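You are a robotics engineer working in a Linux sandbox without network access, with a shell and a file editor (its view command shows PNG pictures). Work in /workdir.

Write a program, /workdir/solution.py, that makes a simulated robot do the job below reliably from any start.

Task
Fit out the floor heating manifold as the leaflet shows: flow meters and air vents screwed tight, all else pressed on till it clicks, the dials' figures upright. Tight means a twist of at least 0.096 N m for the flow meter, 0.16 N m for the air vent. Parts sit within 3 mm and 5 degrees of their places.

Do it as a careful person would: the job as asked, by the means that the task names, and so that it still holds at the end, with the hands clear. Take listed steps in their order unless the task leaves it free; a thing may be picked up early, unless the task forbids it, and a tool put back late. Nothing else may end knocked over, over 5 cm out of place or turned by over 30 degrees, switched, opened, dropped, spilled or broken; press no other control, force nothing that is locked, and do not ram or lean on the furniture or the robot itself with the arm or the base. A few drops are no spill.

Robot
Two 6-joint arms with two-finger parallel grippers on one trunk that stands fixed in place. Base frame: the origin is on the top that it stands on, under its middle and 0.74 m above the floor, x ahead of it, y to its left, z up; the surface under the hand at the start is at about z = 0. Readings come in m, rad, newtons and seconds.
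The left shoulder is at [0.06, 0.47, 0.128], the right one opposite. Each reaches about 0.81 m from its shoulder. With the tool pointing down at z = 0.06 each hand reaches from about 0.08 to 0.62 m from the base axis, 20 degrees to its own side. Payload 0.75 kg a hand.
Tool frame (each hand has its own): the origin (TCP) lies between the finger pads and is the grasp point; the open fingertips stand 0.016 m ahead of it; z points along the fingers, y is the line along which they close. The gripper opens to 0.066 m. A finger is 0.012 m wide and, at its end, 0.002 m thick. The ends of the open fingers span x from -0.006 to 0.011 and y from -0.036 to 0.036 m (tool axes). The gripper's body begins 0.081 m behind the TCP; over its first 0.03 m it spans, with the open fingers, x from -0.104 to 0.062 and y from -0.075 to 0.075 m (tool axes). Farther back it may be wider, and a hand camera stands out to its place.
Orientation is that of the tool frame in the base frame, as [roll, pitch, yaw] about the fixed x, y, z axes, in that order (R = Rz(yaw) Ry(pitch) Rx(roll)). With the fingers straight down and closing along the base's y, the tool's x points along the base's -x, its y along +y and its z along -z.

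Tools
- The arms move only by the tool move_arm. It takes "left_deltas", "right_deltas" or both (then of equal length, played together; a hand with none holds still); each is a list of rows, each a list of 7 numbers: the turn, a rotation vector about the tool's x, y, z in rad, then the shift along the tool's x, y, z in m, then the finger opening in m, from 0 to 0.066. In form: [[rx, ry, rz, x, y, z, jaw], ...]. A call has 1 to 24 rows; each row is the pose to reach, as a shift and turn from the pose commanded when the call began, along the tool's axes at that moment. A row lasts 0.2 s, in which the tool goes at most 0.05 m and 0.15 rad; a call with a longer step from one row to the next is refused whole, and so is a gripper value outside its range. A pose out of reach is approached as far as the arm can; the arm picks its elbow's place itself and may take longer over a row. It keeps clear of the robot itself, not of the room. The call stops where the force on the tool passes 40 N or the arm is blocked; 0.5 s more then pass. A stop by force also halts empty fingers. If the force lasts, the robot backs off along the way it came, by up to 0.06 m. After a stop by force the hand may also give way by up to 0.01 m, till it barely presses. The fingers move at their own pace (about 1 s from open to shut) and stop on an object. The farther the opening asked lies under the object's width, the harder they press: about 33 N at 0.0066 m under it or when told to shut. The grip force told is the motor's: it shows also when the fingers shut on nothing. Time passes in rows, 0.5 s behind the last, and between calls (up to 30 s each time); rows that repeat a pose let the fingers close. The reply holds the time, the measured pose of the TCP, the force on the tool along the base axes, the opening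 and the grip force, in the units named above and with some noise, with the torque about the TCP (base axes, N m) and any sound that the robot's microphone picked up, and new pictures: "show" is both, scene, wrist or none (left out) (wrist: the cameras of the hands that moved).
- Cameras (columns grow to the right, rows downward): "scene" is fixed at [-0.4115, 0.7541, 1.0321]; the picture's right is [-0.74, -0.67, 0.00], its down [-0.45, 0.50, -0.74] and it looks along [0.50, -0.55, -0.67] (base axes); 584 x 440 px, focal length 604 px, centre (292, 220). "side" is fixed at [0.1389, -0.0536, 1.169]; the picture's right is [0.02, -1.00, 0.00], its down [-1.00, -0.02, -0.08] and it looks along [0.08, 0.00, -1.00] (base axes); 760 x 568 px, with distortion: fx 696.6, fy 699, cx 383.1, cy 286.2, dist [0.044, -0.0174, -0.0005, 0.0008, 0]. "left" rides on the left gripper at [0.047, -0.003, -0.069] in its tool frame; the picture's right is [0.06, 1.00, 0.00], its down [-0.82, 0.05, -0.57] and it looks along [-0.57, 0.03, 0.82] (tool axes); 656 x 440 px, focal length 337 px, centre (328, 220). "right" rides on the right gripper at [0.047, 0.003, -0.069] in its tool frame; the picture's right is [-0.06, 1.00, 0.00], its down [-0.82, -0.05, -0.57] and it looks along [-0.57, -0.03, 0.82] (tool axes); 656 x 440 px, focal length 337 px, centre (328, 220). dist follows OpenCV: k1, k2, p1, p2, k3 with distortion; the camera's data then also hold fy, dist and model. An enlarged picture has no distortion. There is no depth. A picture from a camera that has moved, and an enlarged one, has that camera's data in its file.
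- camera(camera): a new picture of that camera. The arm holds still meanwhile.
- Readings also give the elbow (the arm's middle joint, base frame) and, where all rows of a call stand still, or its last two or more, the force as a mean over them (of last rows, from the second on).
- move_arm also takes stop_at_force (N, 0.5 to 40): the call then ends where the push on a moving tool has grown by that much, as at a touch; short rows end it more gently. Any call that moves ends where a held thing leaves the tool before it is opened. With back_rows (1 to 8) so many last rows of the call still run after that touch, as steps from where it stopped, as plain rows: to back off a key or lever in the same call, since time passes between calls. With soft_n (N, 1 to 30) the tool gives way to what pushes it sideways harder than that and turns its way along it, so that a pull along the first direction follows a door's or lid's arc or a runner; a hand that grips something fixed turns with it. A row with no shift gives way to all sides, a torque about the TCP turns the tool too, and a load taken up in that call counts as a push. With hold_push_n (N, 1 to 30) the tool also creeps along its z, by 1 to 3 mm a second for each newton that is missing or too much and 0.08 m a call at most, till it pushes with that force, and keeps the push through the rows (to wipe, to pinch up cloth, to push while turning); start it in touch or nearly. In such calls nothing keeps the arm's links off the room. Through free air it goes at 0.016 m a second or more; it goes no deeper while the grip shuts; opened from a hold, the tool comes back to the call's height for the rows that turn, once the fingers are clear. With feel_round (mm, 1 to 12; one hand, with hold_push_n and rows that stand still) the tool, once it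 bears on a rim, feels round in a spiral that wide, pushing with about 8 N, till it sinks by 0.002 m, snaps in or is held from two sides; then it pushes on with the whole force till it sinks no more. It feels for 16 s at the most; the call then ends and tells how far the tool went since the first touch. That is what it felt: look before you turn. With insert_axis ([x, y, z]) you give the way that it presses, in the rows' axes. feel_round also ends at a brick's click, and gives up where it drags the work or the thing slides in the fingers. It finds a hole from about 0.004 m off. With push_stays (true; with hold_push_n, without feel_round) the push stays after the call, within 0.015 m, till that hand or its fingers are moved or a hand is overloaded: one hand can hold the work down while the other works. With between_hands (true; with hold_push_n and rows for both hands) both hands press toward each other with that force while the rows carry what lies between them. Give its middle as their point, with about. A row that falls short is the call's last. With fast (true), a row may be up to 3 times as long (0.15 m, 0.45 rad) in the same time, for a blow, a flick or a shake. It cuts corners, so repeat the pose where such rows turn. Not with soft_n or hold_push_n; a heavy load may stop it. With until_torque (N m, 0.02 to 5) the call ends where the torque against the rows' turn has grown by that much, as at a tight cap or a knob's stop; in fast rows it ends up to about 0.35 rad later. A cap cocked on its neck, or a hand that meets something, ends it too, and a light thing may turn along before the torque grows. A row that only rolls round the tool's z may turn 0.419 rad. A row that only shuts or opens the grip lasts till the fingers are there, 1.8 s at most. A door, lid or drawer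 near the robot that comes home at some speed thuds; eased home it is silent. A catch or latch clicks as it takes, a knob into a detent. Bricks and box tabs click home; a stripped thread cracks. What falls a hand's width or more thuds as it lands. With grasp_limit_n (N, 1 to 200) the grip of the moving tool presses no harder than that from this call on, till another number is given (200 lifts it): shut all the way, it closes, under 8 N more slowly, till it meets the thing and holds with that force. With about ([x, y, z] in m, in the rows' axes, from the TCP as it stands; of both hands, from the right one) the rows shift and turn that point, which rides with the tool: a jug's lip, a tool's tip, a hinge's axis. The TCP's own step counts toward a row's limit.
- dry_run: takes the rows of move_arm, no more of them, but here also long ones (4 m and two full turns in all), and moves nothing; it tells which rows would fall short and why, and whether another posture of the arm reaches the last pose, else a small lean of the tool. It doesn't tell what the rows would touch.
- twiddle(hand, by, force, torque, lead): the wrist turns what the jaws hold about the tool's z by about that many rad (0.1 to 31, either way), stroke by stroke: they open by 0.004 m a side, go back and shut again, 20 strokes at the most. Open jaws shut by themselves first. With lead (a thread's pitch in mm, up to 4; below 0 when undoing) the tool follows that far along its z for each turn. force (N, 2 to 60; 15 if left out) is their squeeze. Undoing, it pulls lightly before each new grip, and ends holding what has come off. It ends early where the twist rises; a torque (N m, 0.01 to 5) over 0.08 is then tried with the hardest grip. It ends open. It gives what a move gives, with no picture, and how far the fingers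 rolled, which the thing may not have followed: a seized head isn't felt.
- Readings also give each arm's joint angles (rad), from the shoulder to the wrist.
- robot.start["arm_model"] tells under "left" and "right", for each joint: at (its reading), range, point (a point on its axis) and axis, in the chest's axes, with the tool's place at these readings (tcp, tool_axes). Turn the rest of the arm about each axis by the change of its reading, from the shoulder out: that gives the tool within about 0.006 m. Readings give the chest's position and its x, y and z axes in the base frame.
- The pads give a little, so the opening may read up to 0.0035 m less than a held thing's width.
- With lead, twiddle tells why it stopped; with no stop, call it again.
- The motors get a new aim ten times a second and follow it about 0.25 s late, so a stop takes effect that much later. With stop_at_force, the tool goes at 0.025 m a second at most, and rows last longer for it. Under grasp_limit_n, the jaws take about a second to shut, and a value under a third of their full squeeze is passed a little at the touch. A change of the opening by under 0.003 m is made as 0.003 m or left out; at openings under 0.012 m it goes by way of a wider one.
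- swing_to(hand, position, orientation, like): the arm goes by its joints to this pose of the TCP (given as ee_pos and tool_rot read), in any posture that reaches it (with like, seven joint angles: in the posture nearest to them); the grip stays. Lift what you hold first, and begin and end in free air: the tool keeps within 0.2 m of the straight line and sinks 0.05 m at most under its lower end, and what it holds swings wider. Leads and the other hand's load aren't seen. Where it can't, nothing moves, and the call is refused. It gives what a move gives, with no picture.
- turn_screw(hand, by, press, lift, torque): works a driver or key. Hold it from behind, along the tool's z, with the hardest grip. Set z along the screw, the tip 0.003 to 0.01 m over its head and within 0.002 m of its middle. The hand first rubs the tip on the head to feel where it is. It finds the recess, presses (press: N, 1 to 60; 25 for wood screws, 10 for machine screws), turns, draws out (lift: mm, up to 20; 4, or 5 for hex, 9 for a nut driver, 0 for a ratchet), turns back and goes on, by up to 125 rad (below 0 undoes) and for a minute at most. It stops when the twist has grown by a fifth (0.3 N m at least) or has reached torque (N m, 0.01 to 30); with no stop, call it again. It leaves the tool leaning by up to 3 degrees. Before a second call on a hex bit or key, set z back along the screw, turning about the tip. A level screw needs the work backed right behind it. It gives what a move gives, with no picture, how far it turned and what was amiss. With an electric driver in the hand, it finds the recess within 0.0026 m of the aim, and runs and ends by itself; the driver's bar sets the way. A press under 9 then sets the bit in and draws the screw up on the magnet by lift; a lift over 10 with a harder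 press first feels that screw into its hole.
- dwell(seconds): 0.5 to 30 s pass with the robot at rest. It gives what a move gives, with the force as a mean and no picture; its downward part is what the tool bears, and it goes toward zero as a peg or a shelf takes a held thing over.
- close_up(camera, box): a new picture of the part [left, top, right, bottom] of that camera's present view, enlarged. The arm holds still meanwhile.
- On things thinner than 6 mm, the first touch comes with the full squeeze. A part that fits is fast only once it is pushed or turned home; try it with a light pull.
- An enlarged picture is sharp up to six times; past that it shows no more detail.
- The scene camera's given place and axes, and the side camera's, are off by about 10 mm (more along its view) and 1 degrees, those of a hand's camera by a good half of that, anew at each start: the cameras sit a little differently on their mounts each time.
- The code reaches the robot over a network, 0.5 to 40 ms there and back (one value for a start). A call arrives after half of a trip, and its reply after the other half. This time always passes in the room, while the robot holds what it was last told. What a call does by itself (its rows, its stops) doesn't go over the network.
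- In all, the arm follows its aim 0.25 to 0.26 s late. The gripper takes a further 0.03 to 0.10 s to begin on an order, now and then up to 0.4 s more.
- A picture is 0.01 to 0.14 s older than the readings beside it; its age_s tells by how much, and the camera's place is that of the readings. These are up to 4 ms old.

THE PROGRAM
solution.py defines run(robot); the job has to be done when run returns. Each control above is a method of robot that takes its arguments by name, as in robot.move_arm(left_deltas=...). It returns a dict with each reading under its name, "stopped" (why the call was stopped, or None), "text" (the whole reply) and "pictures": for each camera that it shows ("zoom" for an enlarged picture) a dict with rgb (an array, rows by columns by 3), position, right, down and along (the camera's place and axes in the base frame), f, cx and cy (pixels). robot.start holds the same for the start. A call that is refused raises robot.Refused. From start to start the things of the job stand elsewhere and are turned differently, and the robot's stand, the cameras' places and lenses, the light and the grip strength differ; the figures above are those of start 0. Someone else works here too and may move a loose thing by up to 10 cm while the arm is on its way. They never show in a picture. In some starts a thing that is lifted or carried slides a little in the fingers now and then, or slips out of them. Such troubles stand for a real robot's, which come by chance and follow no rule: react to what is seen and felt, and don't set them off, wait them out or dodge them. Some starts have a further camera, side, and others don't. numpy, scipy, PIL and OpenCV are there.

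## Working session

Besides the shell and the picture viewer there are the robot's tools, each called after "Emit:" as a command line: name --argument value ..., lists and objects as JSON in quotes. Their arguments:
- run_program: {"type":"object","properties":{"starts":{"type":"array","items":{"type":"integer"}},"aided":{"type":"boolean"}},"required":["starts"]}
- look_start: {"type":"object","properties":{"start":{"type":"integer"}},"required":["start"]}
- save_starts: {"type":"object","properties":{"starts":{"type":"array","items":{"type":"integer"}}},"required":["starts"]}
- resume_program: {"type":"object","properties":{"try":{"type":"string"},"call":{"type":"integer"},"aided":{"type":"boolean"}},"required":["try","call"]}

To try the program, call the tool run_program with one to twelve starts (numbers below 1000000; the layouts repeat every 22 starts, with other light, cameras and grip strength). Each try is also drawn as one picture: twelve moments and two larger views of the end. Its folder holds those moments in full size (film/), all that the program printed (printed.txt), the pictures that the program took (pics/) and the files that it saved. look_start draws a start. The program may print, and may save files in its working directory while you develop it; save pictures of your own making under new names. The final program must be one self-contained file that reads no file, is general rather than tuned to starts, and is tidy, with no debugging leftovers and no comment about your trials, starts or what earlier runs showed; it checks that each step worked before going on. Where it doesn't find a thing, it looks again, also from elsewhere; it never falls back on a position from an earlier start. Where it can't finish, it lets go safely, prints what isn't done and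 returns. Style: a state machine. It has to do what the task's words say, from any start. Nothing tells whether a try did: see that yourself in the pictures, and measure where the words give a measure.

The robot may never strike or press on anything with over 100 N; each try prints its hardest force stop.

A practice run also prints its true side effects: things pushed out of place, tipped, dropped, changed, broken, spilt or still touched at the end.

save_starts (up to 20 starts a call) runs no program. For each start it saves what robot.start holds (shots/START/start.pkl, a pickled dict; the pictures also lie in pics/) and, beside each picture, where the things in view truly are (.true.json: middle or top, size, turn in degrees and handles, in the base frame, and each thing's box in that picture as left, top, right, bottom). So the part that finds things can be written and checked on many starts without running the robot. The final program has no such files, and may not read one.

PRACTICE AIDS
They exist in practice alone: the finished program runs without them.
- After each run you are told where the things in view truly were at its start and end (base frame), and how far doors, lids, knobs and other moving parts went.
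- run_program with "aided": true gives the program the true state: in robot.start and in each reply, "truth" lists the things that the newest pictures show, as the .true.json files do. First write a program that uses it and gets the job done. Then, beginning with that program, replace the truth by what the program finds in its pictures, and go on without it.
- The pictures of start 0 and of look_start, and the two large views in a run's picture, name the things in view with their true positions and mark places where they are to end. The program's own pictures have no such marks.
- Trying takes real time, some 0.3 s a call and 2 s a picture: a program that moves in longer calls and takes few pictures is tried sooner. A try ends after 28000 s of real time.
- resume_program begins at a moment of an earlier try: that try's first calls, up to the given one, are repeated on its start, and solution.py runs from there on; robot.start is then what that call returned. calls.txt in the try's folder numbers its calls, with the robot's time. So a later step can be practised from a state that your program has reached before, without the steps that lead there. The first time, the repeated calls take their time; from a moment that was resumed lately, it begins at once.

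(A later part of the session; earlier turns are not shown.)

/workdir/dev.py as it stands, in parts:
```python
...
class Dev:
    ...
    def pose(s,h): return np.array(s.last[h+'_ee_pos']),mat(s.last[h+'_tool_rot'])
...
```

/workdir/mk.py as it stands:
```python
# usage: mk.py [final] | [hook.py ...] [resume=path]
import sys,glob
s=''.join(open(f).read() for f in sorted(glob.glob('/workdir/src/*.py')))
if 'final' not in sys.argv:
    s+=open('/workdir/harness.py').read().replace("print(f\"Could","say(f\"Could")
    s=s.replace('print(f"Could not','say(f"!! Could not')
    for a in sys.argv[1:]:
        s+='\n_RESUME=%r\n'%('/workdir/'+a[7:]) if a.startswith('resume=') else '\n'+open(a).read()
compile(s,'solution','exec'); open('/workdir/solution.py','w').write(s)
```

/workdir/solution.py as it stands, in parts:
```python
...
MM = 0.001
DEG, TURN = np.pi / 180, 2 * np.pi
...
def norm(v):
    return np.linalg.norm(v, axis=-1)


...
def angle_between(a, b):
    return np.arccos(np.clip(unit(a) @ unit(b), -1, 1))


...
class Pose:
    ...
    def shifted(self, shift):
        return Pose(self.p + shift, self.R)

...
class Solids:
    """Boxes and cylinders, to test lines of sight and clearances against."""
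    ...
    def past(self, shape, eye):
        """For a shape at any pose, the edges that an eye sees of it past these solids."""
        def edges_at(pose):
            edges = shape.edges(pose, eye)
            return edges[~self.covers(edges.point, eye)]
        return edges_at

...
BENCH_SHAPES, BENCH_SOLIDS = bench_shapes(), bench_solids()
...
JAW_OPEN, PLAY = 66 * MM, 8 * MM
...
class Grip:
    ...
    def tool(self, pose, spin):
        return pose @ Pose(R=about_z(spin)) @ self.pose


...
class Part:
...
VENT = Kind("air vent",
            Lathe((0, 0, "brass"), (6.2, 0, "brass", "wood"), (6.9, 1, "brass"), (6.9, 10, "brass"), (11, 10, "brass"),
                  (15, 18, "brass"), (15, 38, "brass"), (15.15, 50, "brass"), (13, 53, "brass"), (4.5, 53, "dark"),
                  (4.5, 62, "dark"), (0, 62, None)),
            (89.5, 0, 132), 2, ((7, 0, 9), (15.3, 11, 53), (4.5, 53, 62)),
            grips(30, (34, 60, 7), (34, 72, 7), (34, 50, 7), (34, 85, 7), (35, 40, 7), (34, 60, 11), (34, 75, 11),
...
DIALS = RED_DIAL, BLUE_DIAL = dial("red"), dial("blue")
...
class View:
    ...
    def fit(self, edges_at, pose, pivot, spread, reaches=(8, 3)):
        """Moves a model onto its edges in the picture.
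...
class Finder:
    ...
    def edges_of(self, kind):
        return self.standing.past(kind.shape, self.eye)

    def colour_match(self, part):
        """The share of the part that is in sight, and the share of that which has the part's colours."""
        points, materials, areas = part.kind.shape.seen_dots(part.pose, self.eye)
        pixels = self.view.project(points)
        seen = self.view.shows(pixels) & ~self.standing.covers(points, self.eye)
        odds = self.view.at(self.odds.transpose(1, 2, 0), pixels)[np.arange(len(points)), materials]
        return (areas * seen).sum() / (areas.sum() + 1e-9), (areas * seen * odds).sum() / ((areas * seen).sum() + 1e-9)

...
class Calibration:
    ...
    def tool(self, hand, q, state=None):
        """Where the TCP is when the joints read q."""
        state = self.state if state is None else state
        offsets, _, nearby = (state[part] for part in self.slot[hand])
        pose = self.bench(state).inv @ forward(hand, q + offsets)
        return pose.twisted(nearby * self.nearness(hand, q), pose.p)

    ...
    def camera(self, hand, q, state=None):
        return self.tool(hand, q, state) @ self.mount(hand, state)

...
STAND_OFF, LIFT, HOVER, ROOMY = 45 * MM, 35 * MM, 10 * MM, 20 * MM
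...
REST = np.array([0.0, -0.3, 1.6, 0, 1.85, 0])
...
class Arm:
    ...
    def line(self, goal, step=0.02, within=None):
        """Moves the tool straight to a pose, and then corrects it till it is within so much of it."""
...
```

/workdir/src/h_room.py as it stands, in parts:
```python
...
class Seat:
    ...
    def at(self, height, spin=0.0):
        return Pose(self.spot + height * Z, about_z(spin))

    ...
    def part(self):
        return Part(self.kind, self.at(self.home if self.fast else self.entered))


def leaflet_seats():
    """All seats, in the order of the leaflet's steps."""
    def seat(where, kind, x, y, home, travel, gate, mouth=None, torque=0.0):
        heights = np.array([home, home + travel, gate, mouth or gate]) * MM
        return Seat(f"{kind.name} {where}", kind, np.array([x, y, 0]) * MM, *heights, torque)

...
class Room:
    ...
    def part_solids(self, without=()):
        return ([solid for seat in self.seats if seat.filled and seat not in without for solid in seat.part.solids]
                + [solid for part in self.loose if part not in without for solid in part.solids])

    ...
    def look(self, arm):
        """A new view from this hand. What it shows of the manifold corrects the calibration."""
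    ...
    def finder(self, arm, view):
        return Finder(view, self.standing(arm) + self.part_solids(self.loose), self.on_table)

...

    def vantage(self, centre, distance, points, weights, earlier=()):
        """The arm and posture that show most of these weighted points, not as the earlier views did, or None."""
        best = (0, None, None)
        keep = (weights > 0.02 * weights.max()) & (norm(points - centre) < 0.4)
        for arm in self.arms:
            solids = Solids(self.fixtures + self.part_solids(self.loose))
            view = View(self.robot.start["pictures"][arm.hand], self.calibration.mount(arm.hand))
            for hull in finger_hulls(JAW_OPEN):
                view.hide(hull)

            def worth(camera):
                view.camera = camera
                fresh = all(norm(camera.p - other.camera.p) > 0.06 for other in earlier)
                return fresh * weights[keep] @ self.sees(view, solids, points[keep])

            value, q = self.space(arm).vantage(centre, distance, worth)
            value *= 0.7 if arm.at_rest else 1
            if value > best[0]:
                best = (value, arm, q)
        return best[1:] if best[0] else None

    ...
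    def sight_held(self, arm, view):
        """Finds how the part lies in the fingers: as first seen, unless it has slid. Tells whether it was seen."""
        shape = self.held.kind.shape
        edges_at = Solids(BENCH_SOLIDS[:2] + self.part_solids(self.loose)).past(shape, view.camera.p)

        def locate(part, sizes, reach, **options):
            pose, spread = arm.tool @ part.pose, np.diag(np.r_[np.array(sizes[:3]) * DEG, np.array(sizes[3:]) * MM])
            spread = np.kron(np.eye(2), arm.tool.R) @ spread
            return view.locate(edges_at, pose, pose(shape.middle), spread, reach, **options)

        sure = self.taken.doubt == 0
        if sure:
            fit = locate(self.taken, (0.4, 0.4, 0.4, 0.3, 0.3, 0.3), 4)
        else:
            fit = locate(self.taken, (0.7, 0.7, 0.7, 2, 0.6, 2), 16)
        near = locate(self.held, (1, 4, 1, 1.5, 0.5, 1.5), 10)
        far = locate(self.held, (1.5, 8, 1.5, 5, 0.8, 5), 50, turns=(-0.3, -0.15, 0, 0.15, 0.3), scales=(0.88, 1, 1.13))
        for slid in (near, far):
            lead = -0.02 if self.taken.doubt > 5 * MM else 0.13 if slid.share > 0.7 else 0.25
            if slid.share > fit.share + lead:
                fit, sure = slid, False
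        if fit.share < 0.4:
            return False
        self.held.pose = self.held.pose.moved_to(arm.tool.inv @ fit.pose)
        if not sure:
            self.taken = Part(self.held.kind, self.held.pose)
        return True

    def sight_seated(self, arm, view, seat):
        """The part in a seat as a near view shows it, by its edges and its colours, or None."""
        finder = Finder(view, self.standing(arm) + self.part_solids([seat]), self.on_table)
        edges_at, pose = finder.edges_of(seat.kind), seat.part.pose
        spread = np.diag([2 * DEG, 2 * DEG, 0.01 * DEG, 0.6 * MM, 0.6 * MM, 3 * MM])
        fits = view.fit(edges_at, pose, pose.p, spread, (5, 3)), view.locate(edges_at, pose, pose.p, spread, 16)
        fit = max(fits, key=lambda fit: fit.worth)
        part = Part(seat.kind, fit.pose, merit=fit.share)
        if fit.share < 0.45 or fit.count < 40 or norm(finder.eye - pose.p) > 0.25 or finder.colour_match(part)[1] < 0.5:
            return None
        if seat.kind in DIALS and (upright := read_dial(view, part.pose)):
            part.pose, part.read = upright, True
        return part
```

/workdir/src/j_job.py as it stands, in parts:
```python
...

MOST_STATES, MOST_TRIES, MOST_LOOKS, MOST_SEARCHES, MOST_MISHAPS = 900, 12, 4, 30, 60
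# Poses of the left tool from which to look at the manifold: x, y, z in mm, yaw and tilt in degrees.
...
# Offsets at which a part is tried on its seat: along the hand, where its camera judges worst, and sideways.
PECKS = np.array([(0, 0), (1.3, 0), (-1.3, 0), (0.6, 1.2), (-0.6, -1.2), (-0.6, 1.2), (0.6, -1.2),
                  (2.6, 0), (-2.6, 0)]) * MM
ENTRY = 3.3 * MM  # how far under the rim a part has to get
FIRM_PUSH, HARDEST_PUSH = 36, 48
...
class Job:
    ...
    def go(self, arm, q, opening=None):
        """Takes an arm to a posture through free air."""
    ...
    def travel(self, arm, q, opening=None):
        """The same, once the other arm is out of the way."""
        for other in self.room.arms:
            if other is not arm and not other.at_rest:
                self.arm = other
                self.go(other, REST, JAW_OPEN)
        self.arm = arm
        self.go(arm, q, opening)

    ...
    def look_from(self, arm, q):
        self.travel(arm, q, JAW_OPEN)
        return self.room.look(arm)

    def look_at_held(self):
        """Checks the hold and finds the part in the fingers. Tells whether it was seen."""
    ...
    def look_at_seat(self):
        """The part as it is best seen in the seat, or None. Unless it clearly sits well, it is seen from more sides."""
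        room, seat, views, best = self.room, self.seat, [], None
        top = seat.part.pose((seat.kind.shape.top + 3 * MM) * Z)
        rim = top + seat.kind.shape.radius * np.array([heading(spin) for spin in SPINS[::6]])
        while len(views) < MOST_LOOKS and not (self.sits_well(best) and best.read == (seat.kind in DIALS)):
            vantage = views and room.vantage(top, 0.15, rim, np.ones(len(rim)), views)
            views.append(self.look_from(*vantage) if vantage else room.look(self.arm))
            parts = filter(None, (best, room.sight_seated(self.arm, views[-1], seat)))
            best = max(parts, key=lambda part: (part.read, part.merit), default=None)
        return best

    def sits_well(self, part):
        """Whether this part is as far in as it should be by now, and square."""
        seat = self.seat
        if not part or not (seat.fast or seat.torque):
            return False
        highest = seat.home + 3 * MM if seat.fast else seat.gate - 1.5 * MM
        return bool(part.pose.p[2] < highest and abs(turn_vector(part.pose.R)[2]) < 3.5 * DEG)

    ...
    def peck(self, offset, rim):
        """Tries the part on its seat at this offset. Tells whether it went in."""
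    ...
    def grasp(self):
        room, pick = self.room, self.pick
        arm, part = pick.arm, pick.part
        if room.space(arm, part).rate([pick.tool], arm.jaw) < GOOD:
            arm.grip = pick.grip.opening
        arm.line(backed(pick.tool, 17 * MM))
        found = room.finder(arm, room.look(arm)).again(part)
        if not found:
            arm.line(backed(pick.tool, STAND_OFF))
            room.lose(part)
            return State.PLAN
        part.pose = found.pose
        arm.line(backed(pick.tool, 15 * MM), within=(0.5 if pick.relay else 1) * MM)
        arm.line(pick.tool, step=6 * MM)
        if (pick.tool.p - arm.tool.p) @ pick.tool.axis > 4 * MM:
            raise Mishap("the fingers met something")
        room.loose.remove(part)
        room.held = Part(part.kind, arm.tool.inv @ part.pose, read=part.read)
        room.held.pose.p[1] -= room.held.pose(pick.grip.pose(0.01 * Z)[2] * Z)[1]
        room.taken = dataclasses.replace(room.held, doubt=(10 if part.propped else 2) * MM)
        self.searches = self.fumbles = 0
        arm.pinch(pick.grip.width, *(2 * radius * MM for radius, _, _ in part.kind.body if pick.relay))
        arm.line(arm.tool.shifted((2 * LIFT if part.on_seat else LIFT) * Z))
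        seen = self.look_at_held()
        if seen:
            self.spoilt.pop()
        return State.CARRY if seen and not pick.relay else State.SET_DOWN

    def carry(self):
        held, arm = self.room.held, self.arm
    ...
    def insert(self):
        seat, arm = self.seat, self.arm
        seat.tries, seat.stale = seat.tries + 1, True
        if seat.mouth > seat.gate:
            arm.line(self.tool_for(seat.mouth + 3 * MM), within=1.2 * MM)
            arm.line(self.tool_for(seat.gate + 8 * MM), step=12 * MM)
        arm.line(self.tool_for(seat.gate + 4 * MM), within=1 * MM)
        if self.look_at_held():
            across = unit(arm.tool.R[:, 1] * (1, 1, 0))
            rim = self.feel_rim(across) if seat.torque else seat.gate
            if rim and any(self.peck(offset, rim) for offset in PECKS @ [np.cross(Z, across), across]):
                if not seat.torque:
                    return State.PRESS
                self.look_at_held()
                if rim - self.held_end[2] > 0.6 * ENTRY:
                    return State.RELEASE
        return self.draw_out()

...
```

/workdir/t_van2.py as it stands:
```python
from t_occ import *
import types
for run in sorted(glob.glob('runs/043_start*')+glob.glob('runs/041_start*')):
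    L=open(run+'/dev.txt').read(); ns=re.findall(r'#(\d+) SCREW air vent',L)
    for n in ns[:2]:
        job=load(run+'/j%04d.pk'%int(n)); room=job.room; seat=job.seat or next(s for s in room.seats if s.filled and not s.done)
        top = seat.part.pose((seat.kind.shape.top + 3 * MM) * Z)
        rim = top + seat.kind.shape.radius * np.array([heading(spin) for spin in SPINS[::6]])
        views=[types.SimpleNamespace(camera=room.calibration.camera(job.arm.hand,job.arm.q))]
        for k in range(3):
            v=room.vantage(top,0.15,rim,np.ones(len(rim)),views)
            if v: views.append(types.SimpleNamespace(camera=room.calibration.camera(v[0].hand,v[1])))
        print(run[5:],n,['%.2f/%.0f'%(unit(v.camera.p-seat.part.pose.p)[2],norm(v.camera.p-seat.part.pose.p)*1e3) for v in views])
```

View /workdir/v/a.png

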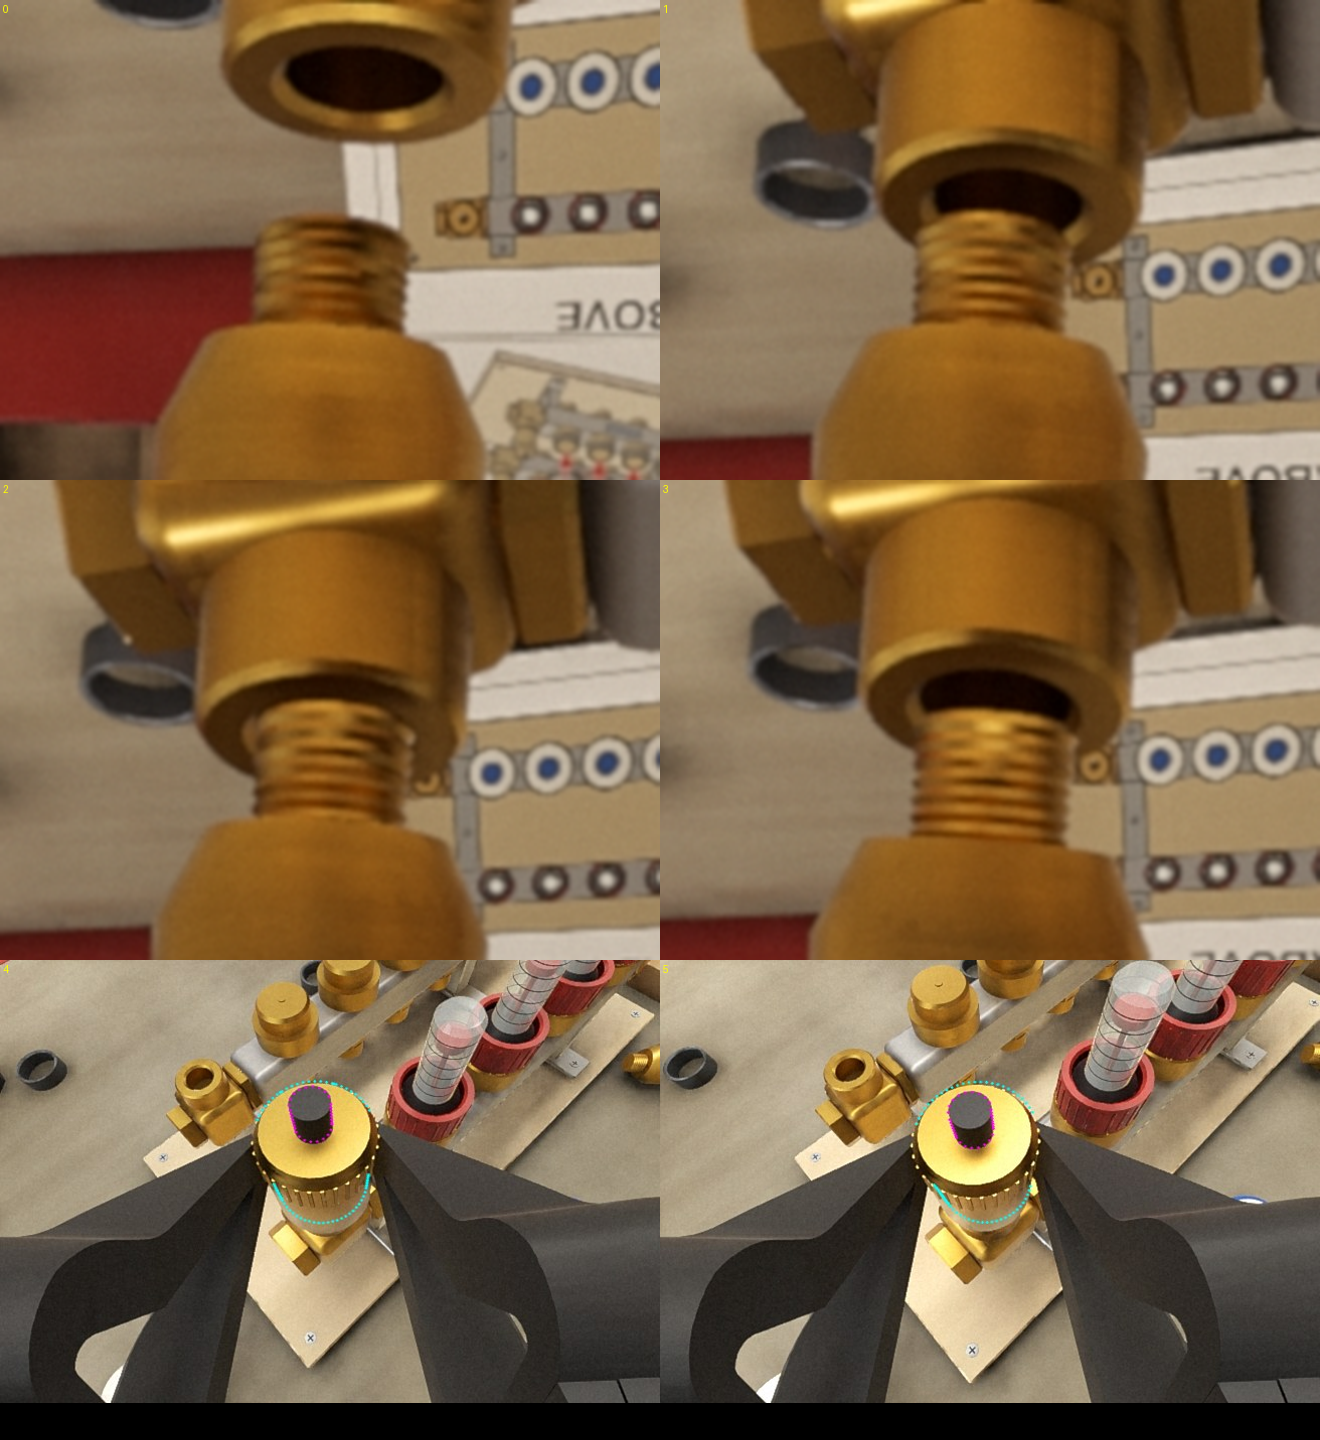

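```bash
cd /workdir && cat ed.py && python3 - <<'P'
def sub(f,a,b):
    s=open(f).read(); assert s.count(a)==1,(f,a,s.count(a)); open(f,'w').write(s.replace(a,b))
J,R='src/j_job.py','src/h_room.py'
sub(J,'''        """The same, once the other arm is out of the way."""
        for other in self.room.arms:
            if other is not arm and not other.at_rest:
                self.arm = other
                self.go(other, REST, JAW_OPEN)
        self.arm = arm
''','''        """The same, once the other arm is out of the way. That one loses its aim whenever this one is stopped."""
        other = next(other for other in self.room.arms if other is not arm)
        if not other.at_rest:
            self.arm = other
            self.go(other, REST, JAW_OPEN)
        self.arm, other.in_step = arm, False
''')
sub(J,'MOST_STATES, MOST_TRIES, MOST_LOOKS, MOST_SEARCHES, MOST_MISHAPS = 900, 12, 4, 30, 60','MOST_STATES, MOST_TRIES, MOST_LOOKS, MOST_SEARCHES, MOST_MISHAPS = 1200, 24, 4, 30, 60')
sub(J,'''PECKS = np.array([(0, 0), (1.3, 0), (-1.3, 0), (0.6, 1.2), (-0.6, -1.2), (-0.6, 1.2), (0.6, -1.2),
                  (2.6, 0), (-2.6, 0)]) * MM
''','''PECKS = np.array([(0, 0)] + [(side * x, side * y) for x, y in (
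    (1.3, 0), (0.6, 1.2), (-0.6, 1.2), (2.6, 0), (3.9, 0), (2.3, 1.4), (-2.3, 1.4), (5.3, 0), (0, 2.6), (4.2, 1.6),
    (-4.2, 1.6)) for side in (1, -1)]) * MM
FIRST_PECKS = 11  # how many of them are tried before the part is drawn out and looked at again
''')
sub(J,'''            if rim and any(self.peck(offset, rim) for offset in PECKS @ [np.cross(Z, across), across]):
''','''            offsets = (PECKS if self.fumbles else PECKS[:FIRST_PECKS]) @ [np.cross(Z, across), across]
            if rim and any(self.peck(offset, rim) for offset in offsets):
''')
sub(J,'''        arm.line(arm.tool.shifted((2 * LIFT if part.on_seat else LIFT) * Z))
        seen = self.look_at_held()
''','''        try:
            arm.line(arm.tool.shifted((2 * LIFT if part.on_seat else LIFT) * Z))
        except Mishap:
            arm.grip = pick.grip.opening  # what does not come up freely is let go
            raise
        seen = self.look_at_held()
''')
sub(J,'''        room, seat, views, best = self.room, self.seat, [], None
''','''        room, seat, eyes, best = self.room, self.seat, [], None
''')
sub(J,'''        while len(views) < MOST_LOOKS and not (self.sits_well(best) and best.read == (seat.kind in DIALS)):
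            vantage = views and room.vantage(top, 0.15, rim, np.ones(len(rim)), views)
            views.append(self.look_from(*vantage) if vantage else room.look(self.arm))
            parts = filter(None, (best, room.sight_seated(self.arm, views[-1], seat)))
''','''        overhead = [top + 0.15 * Z] if seat.deceptive else []
        while len(eyes) < MOST_LOOKS and not (self.sits_well(best) and best.read == (seat.kind in DIALS)):
            vantage = eyes and room.vantage(top, 0.15, rim, np.ones(len(rim)), eyes + overhead)
            view = self.look_from(*vantage) if vantage else room.look(self.arm)
            eyes.append(view.camera.p)
            parts = filter(None, (best, room.sight_seated(self.arm, view, seat)))
''')
sub(R,'''        return Part(self.kind, self.at(self.home if self.fast else self.entered))
''','''        return Part(self.kind, self.at(self.home if self.fast else self.entered))

    @property
    def deceptive(self):
        """Whether it may be empty though it looks filled from straight above, as a vent's brass socket does."""
        return self.kind is VENT and not self.fast
''')
sub(R,'''    def vantage(self, centre, distance, points, weights, earlier=()):
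        """The arm and posture that show most of these weighted points, not as the earlier views did, or None."""''','''    def vantage(self, centre, distance, points, weights, shunned=()):
        """The arm and posture that show most of these weighted points, not from near the shunned places, or None."""''')
sub(R,'''fresh = all(norm(camera.p - other.camera.p) > 0.06 for other in earlier)''','''fresh = all(norm(camera.p - place) > 0.06 for place in shunned)''')
sub(R,'Solids(BENCH_SOLIDS[:2] + self.part_solids(self.loose)).past(shape','Solids(BENCH_SOLIDS + self.part_solids(self.loose)).past(shape')
sub(R,'''        edges_at, pose = finder.edges_of(seat.kind), seat.part.pose
''','''        edges_at, pose = finder.edges_of(seat.kind), seat.part.pose
        if norm(finder.eye - pose.p) > 0.25 or seat.deceptive and angle_between(finder.eye - pose.p, Z) < 16 * DEG:
            return None
''')
sub(R,'if fit.share < 0.45 or fit.count < 40 or norm(finder.eye - pose.p) > 0.25 or finder.colour_match(part)[1] < 0.5:','if fit.share < 0.45 or fit.count < 40 or finder.colour_match(part)[1] < 0.5:')
P
sed -i 's/v=room.vantage(top,0.15,rim,np.ones(len(rim)),views)/v=room.vantage(top,0.15,rim,np.ones(len(rim)),[w.camera.p for w in views]+[top+.15*Z])/' t_van2.py; python3 t_van2.py; python3 mk.py final; awk 'length>120' solution.py
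```

```text
def sub(f,a,b,n=1):
    f='/workdir/src/'+f if not f.startswith('/') else f
    s=open(f).read(); assert a in s,(f,a); open(f,'w').write(s.replace(a,b,n))
def between(f,a,b,new):
    f='/workdir/src/'+f if not f.startswith('/') else f
    s=open(f).read(); i=s.index(a); j=s.index(b,i+1) if b else len(s); open(f,'w').write(s[:i]+new+s[j:])
041_start1003 921 ['0.42/130', '0.90/206', '0.90/206', '0.90/206']
041_start1003 1139 ['1.00/213', '0.90/206', '0.90/206', '0.90/206']
041_start1008 690 ['0.43/134', '0.90/206', '0.90/206', '0.90/206']
041_start1008 807 ['0.90/206', '0.90/206', '0.90/206', '0.90/206']
043_start1012 611 ['0.34/142', '0.90/206', '0.90/206', '0.90/206']
043_start1012 732 ['0.74/154', '0.90/206', '0.90/206', '0.90/206']
043_start1017 1206 ['0.89/169', '0.90/206', '0.90/206', '0.90/206']
043_start1017 1322 ['0.25/144', '0.90/206', '0.90/206', '0.90/206']
043_start1022 831 ['0.44/136', '0.90/206', '0.90/206', '0.90/206']
043_start1022 1046 ['0.74/145', '0.90/206', '0.90/206', '0.90/206']
043_start1023 830 ['0.88/165', '0.90/206', '0.90/206', '0.90/206']
043_start1023 940 ['0.86/164', '0.90/206', '0.90/206', '0.90/206']
```

```bash
cd /workdir && ls && ls keep && wc -l src/* solution.py
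```

```text
__pycache__
a1.txt
a2.txt
ba0.py
cal2.pkl
cam.py
colours.pkl
dev.py
e1.py
e2.py
e3.py
ed.py
fp.pk
g.json
geo0.py
h_cap.py
h_doubt.py
h_feel.py
h_fric.py
h_gap.py
h_lash.py
h_order.py
h_over.py
h_survey.py
h_twist.py
h_x.py
harness.py
keep
kin.py
last.sh
leaflets.pkl
lg.sh
lib.py
mk.py
mont.py
mounts.pkl
o0000_seated.jpg
o1.txt
o2.txt
off.py
pics
plot.py
rim.pk
rng.sh
rows11.pk
rows2.pk
runs
shots
sm.sh
solution.py
src
src_bak1
src_bak2
src_bak3
src_bak4
src_bak5
src_bak6
src_bak7
src_old
start0
t1.py
t10.py
t11.py
t12.py
t13.py
t14.py
t15.py
t16.py
t17.py
t18.py
t19.py
t2.py
t20.py
t21.py
t22.py
t23.py
t24.py
t25.py
t26.py
t27.py
t28.py
t29.py
t3.py
t30.py
t31.py
t32.py
t33.py
t34.py
t35.py
t36.py
t37.py
t38.py
t39.py
t4.py
t40.py
t41.py
t42.py
t43.py
t44.py
t45.py
t46.py
t47.py
t48.py
t49.py
t5.py
t50.py
t51.py
t52.py
t53.py
t54.py
t55.py
t56.py
t57.py
t58.py
t59.py
t6.py
t60.py
t61.py
t62.py
t63.py
t64.py
t65.py
t66.py
t67.py
t68.py
t7.py
t8.py
t9.py
t_fp.py
t_lag.py
t_lag2.py
t_mv.py
t_occ.py
t_prop.py
t_rim.py
t_van.py
t_van2.py
t_vent.py
t_vent_src.pk
t_vent_src_old.pk
tm.py
truth1.pkl
v
worlds.py
x.py
zooms.pkl
final_0835.py
src_0715.tgz
src_0720.tgz
src_0750.tgz
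src_0835.tgz
   115 src/a_base.py
   235 src/b_shapes.py
    94 src/c_bench.py
   150 src/c_parts.py
   168 src/d_view.py
   258 src/d_xfind.py
   181 src/e_hand.py
   214 src/f_plan.py
   182 src/g_arm.py
   282 src/h_room.py
   194 src/i_choose.py
   462 src/j_job.py
  2535 solution.py
  5070 total
```

```bash
cd /workdir && tar czf keep/src_1010.tgz src mk.py harness.py && python3 mk.py final && grep -n -i -E "harness|truth" solution.py; awk 'length>120' solution.py | wc -l; cp solution.py keep/final_1010.py; diff keep/final_0835.py solution.py
```

```text
0
1628a1629,1633
>     @property
>     def deceptive(self):
>         """Whether it may be empty though it looks filled from straight above, as a vent's brass socket does."""
>         return self.kind is VENT and not self.fast
> 
1799,1800c1804,1805
<     def vantage(self, centre, distance, points, weights, earlier=()):
<         """The arm and posture that show most of these weighted points, not as the earlier views did, or None."""
---
>     def vantage(self, centre, distance, points, weights, shunned=()):
>         """The arm and posture that show most of these weighted points, not from near the shunned places, or None."""
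1811c1816
<                 fresh = all(norm(camera.p - other.camera.p) > 0.06 for other in earlier)
---
>                 fresh = all(norm(camera.p - place) > 0.06 for place in shunned)
1835c1840
<         edges_at = Solids(BENCH_SOLIDS[:2] + self.part_solids(self.loose)).past(shape, view.camera.p)
---
>         edges_at = Solids(BENCH_SOLIDS + self.part_solids(self.loose)).past(shape, view.camera.p)
1863a1869,1870
>         if norm(finder.eye - pose.p) > 0.25 or seat.deceptive and angle_between(finder.eye - pose.p, Z) < 16 * DEG:
>             return None
1868c1875
<         if fit.share < 0.45 or fit.count < 40 or norm(finder.eye - pose.p) > 0.25 or finder.colour_match(part)[1] < 0.5:
---
>         if fit.share < 0.45 or fit.count < 40 or finder.colour_match(part)[1] < 0.5:
2091c2098
< MOST_STATES, MOST_TRIES, MOST_LOOKS, MOST_SEARCHES, MOST_MISHAPS = 900, 12, 4, 30, 60
---
> MOST_STATES, MOST_TRIES, MOST_LOOKS, MOST_SEARCHES, MOST_MISHAPS = 1200, 24, 4, 30, 60
2096,2097c2103,2106
< PECKS = np.array([(0, 0), (1.3, 0), (-1.3, 0), (0.6, 1.2), (-0.6, -1.2), (-0.6, 1.2), (0.6, -1.2),
<                   (2.6, 0), (-2.6, 0)]) * MM
---
> PECKS = np.array([(0, 0)] + [(side * x, side * y) for x, y in (
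>     (1.3, 0), (0.6, 1.2), (-0.6, 1.2), (2.6, 0), (3.9, 0), (2.3, 1.4), (-2.3, 1.4), (5.3, 0), (0, 2.6), (4.2, 1.6),
>     (-4.2, 1.6)) for side in (1, -1)]) * MM
> FIRST_PECKS = 11  # how many of them are tried before the part is drawn out and looked at again
2141,2146c2150,2155
<         """The same, once the other arm is out of the way."""
<         for other in self.room.arms:
<             if other is not arm and not other.at_rest:
<                 self.arm = other
<                 self.go(other, REST, JAW_OPEN)
<         self.arm = arm
---
>         """The same, once the other arm is out of the way. That one loses its aim whenever this one is stopped."""
>         other = next(other for other in self.room.arms if other is not arm)
>         if not other.at_rest:
>             self.arm = other
>             self.go(other, REST, JAW_OPEN)
>         self.arm, other.in_step = arm, False
2170c2179
<         room, seat, views, best = self.room, self.seat, [], None
---
>         room, seat, eyes, best = self.room, self.seat, [], None
2173,2176c2182,2187
<         while len(views) < MOST_LOOKS and not (self.sits_well(best) and best.read == (seat.kind in DIALS)):
<             vantage = views and room.vantage(top, 0.15, rim, np.ones(len(rim)), views)
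<             views.append(self.look_from(*vantage) if vantage else room.look(self.arm))
<             parts = filter(None, (best, room.sight_seated(self.arm, views[-1], seat)))
---
>         overhead = [top + 0.15 * Z] if seat.deceptive else []
>         while len(eyes) < MOST_LOOKS and not (self.sits_well(best) and best.read == (seat.kind in DIALS)):
>             vantage = eyes and room.vantage(top, 0.15, rim, np.ones(len(rim)), eyes + overhead)
>             view = self.look_from(*vantage) if vantage else room.look(self.arm)
>             eyes.append(view.camera.p)
>             parts = filter(None, (best, room.sight_seated(self.arm, view, seat)))
2379c2390,2394
<         arm.line(arm.tool.shifted((2 * LIFT if part.on_seat else LIFT) * Z))
---
>         try:
>             arm.line(arm.tool.shifted((2 * LIFT if part.on_seat else LIFT) * Z))
>         except Mishap:
>             arm.grip = pick.grip.opening  # what does not come up freely is let go
>             raise
2425c2440,2441
<             if rim and any(self.peck(offset, rim) for offset in PECKS @ [np.cross(Z, across), across]):
---
>             offsets = (PECKS if self.fumbles else PECKS[:FIRST_PECKS]) @ [np.cross(Z, across), across]
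>             if rim and any(self.peck(offset, rim) for offset in offsets):
```

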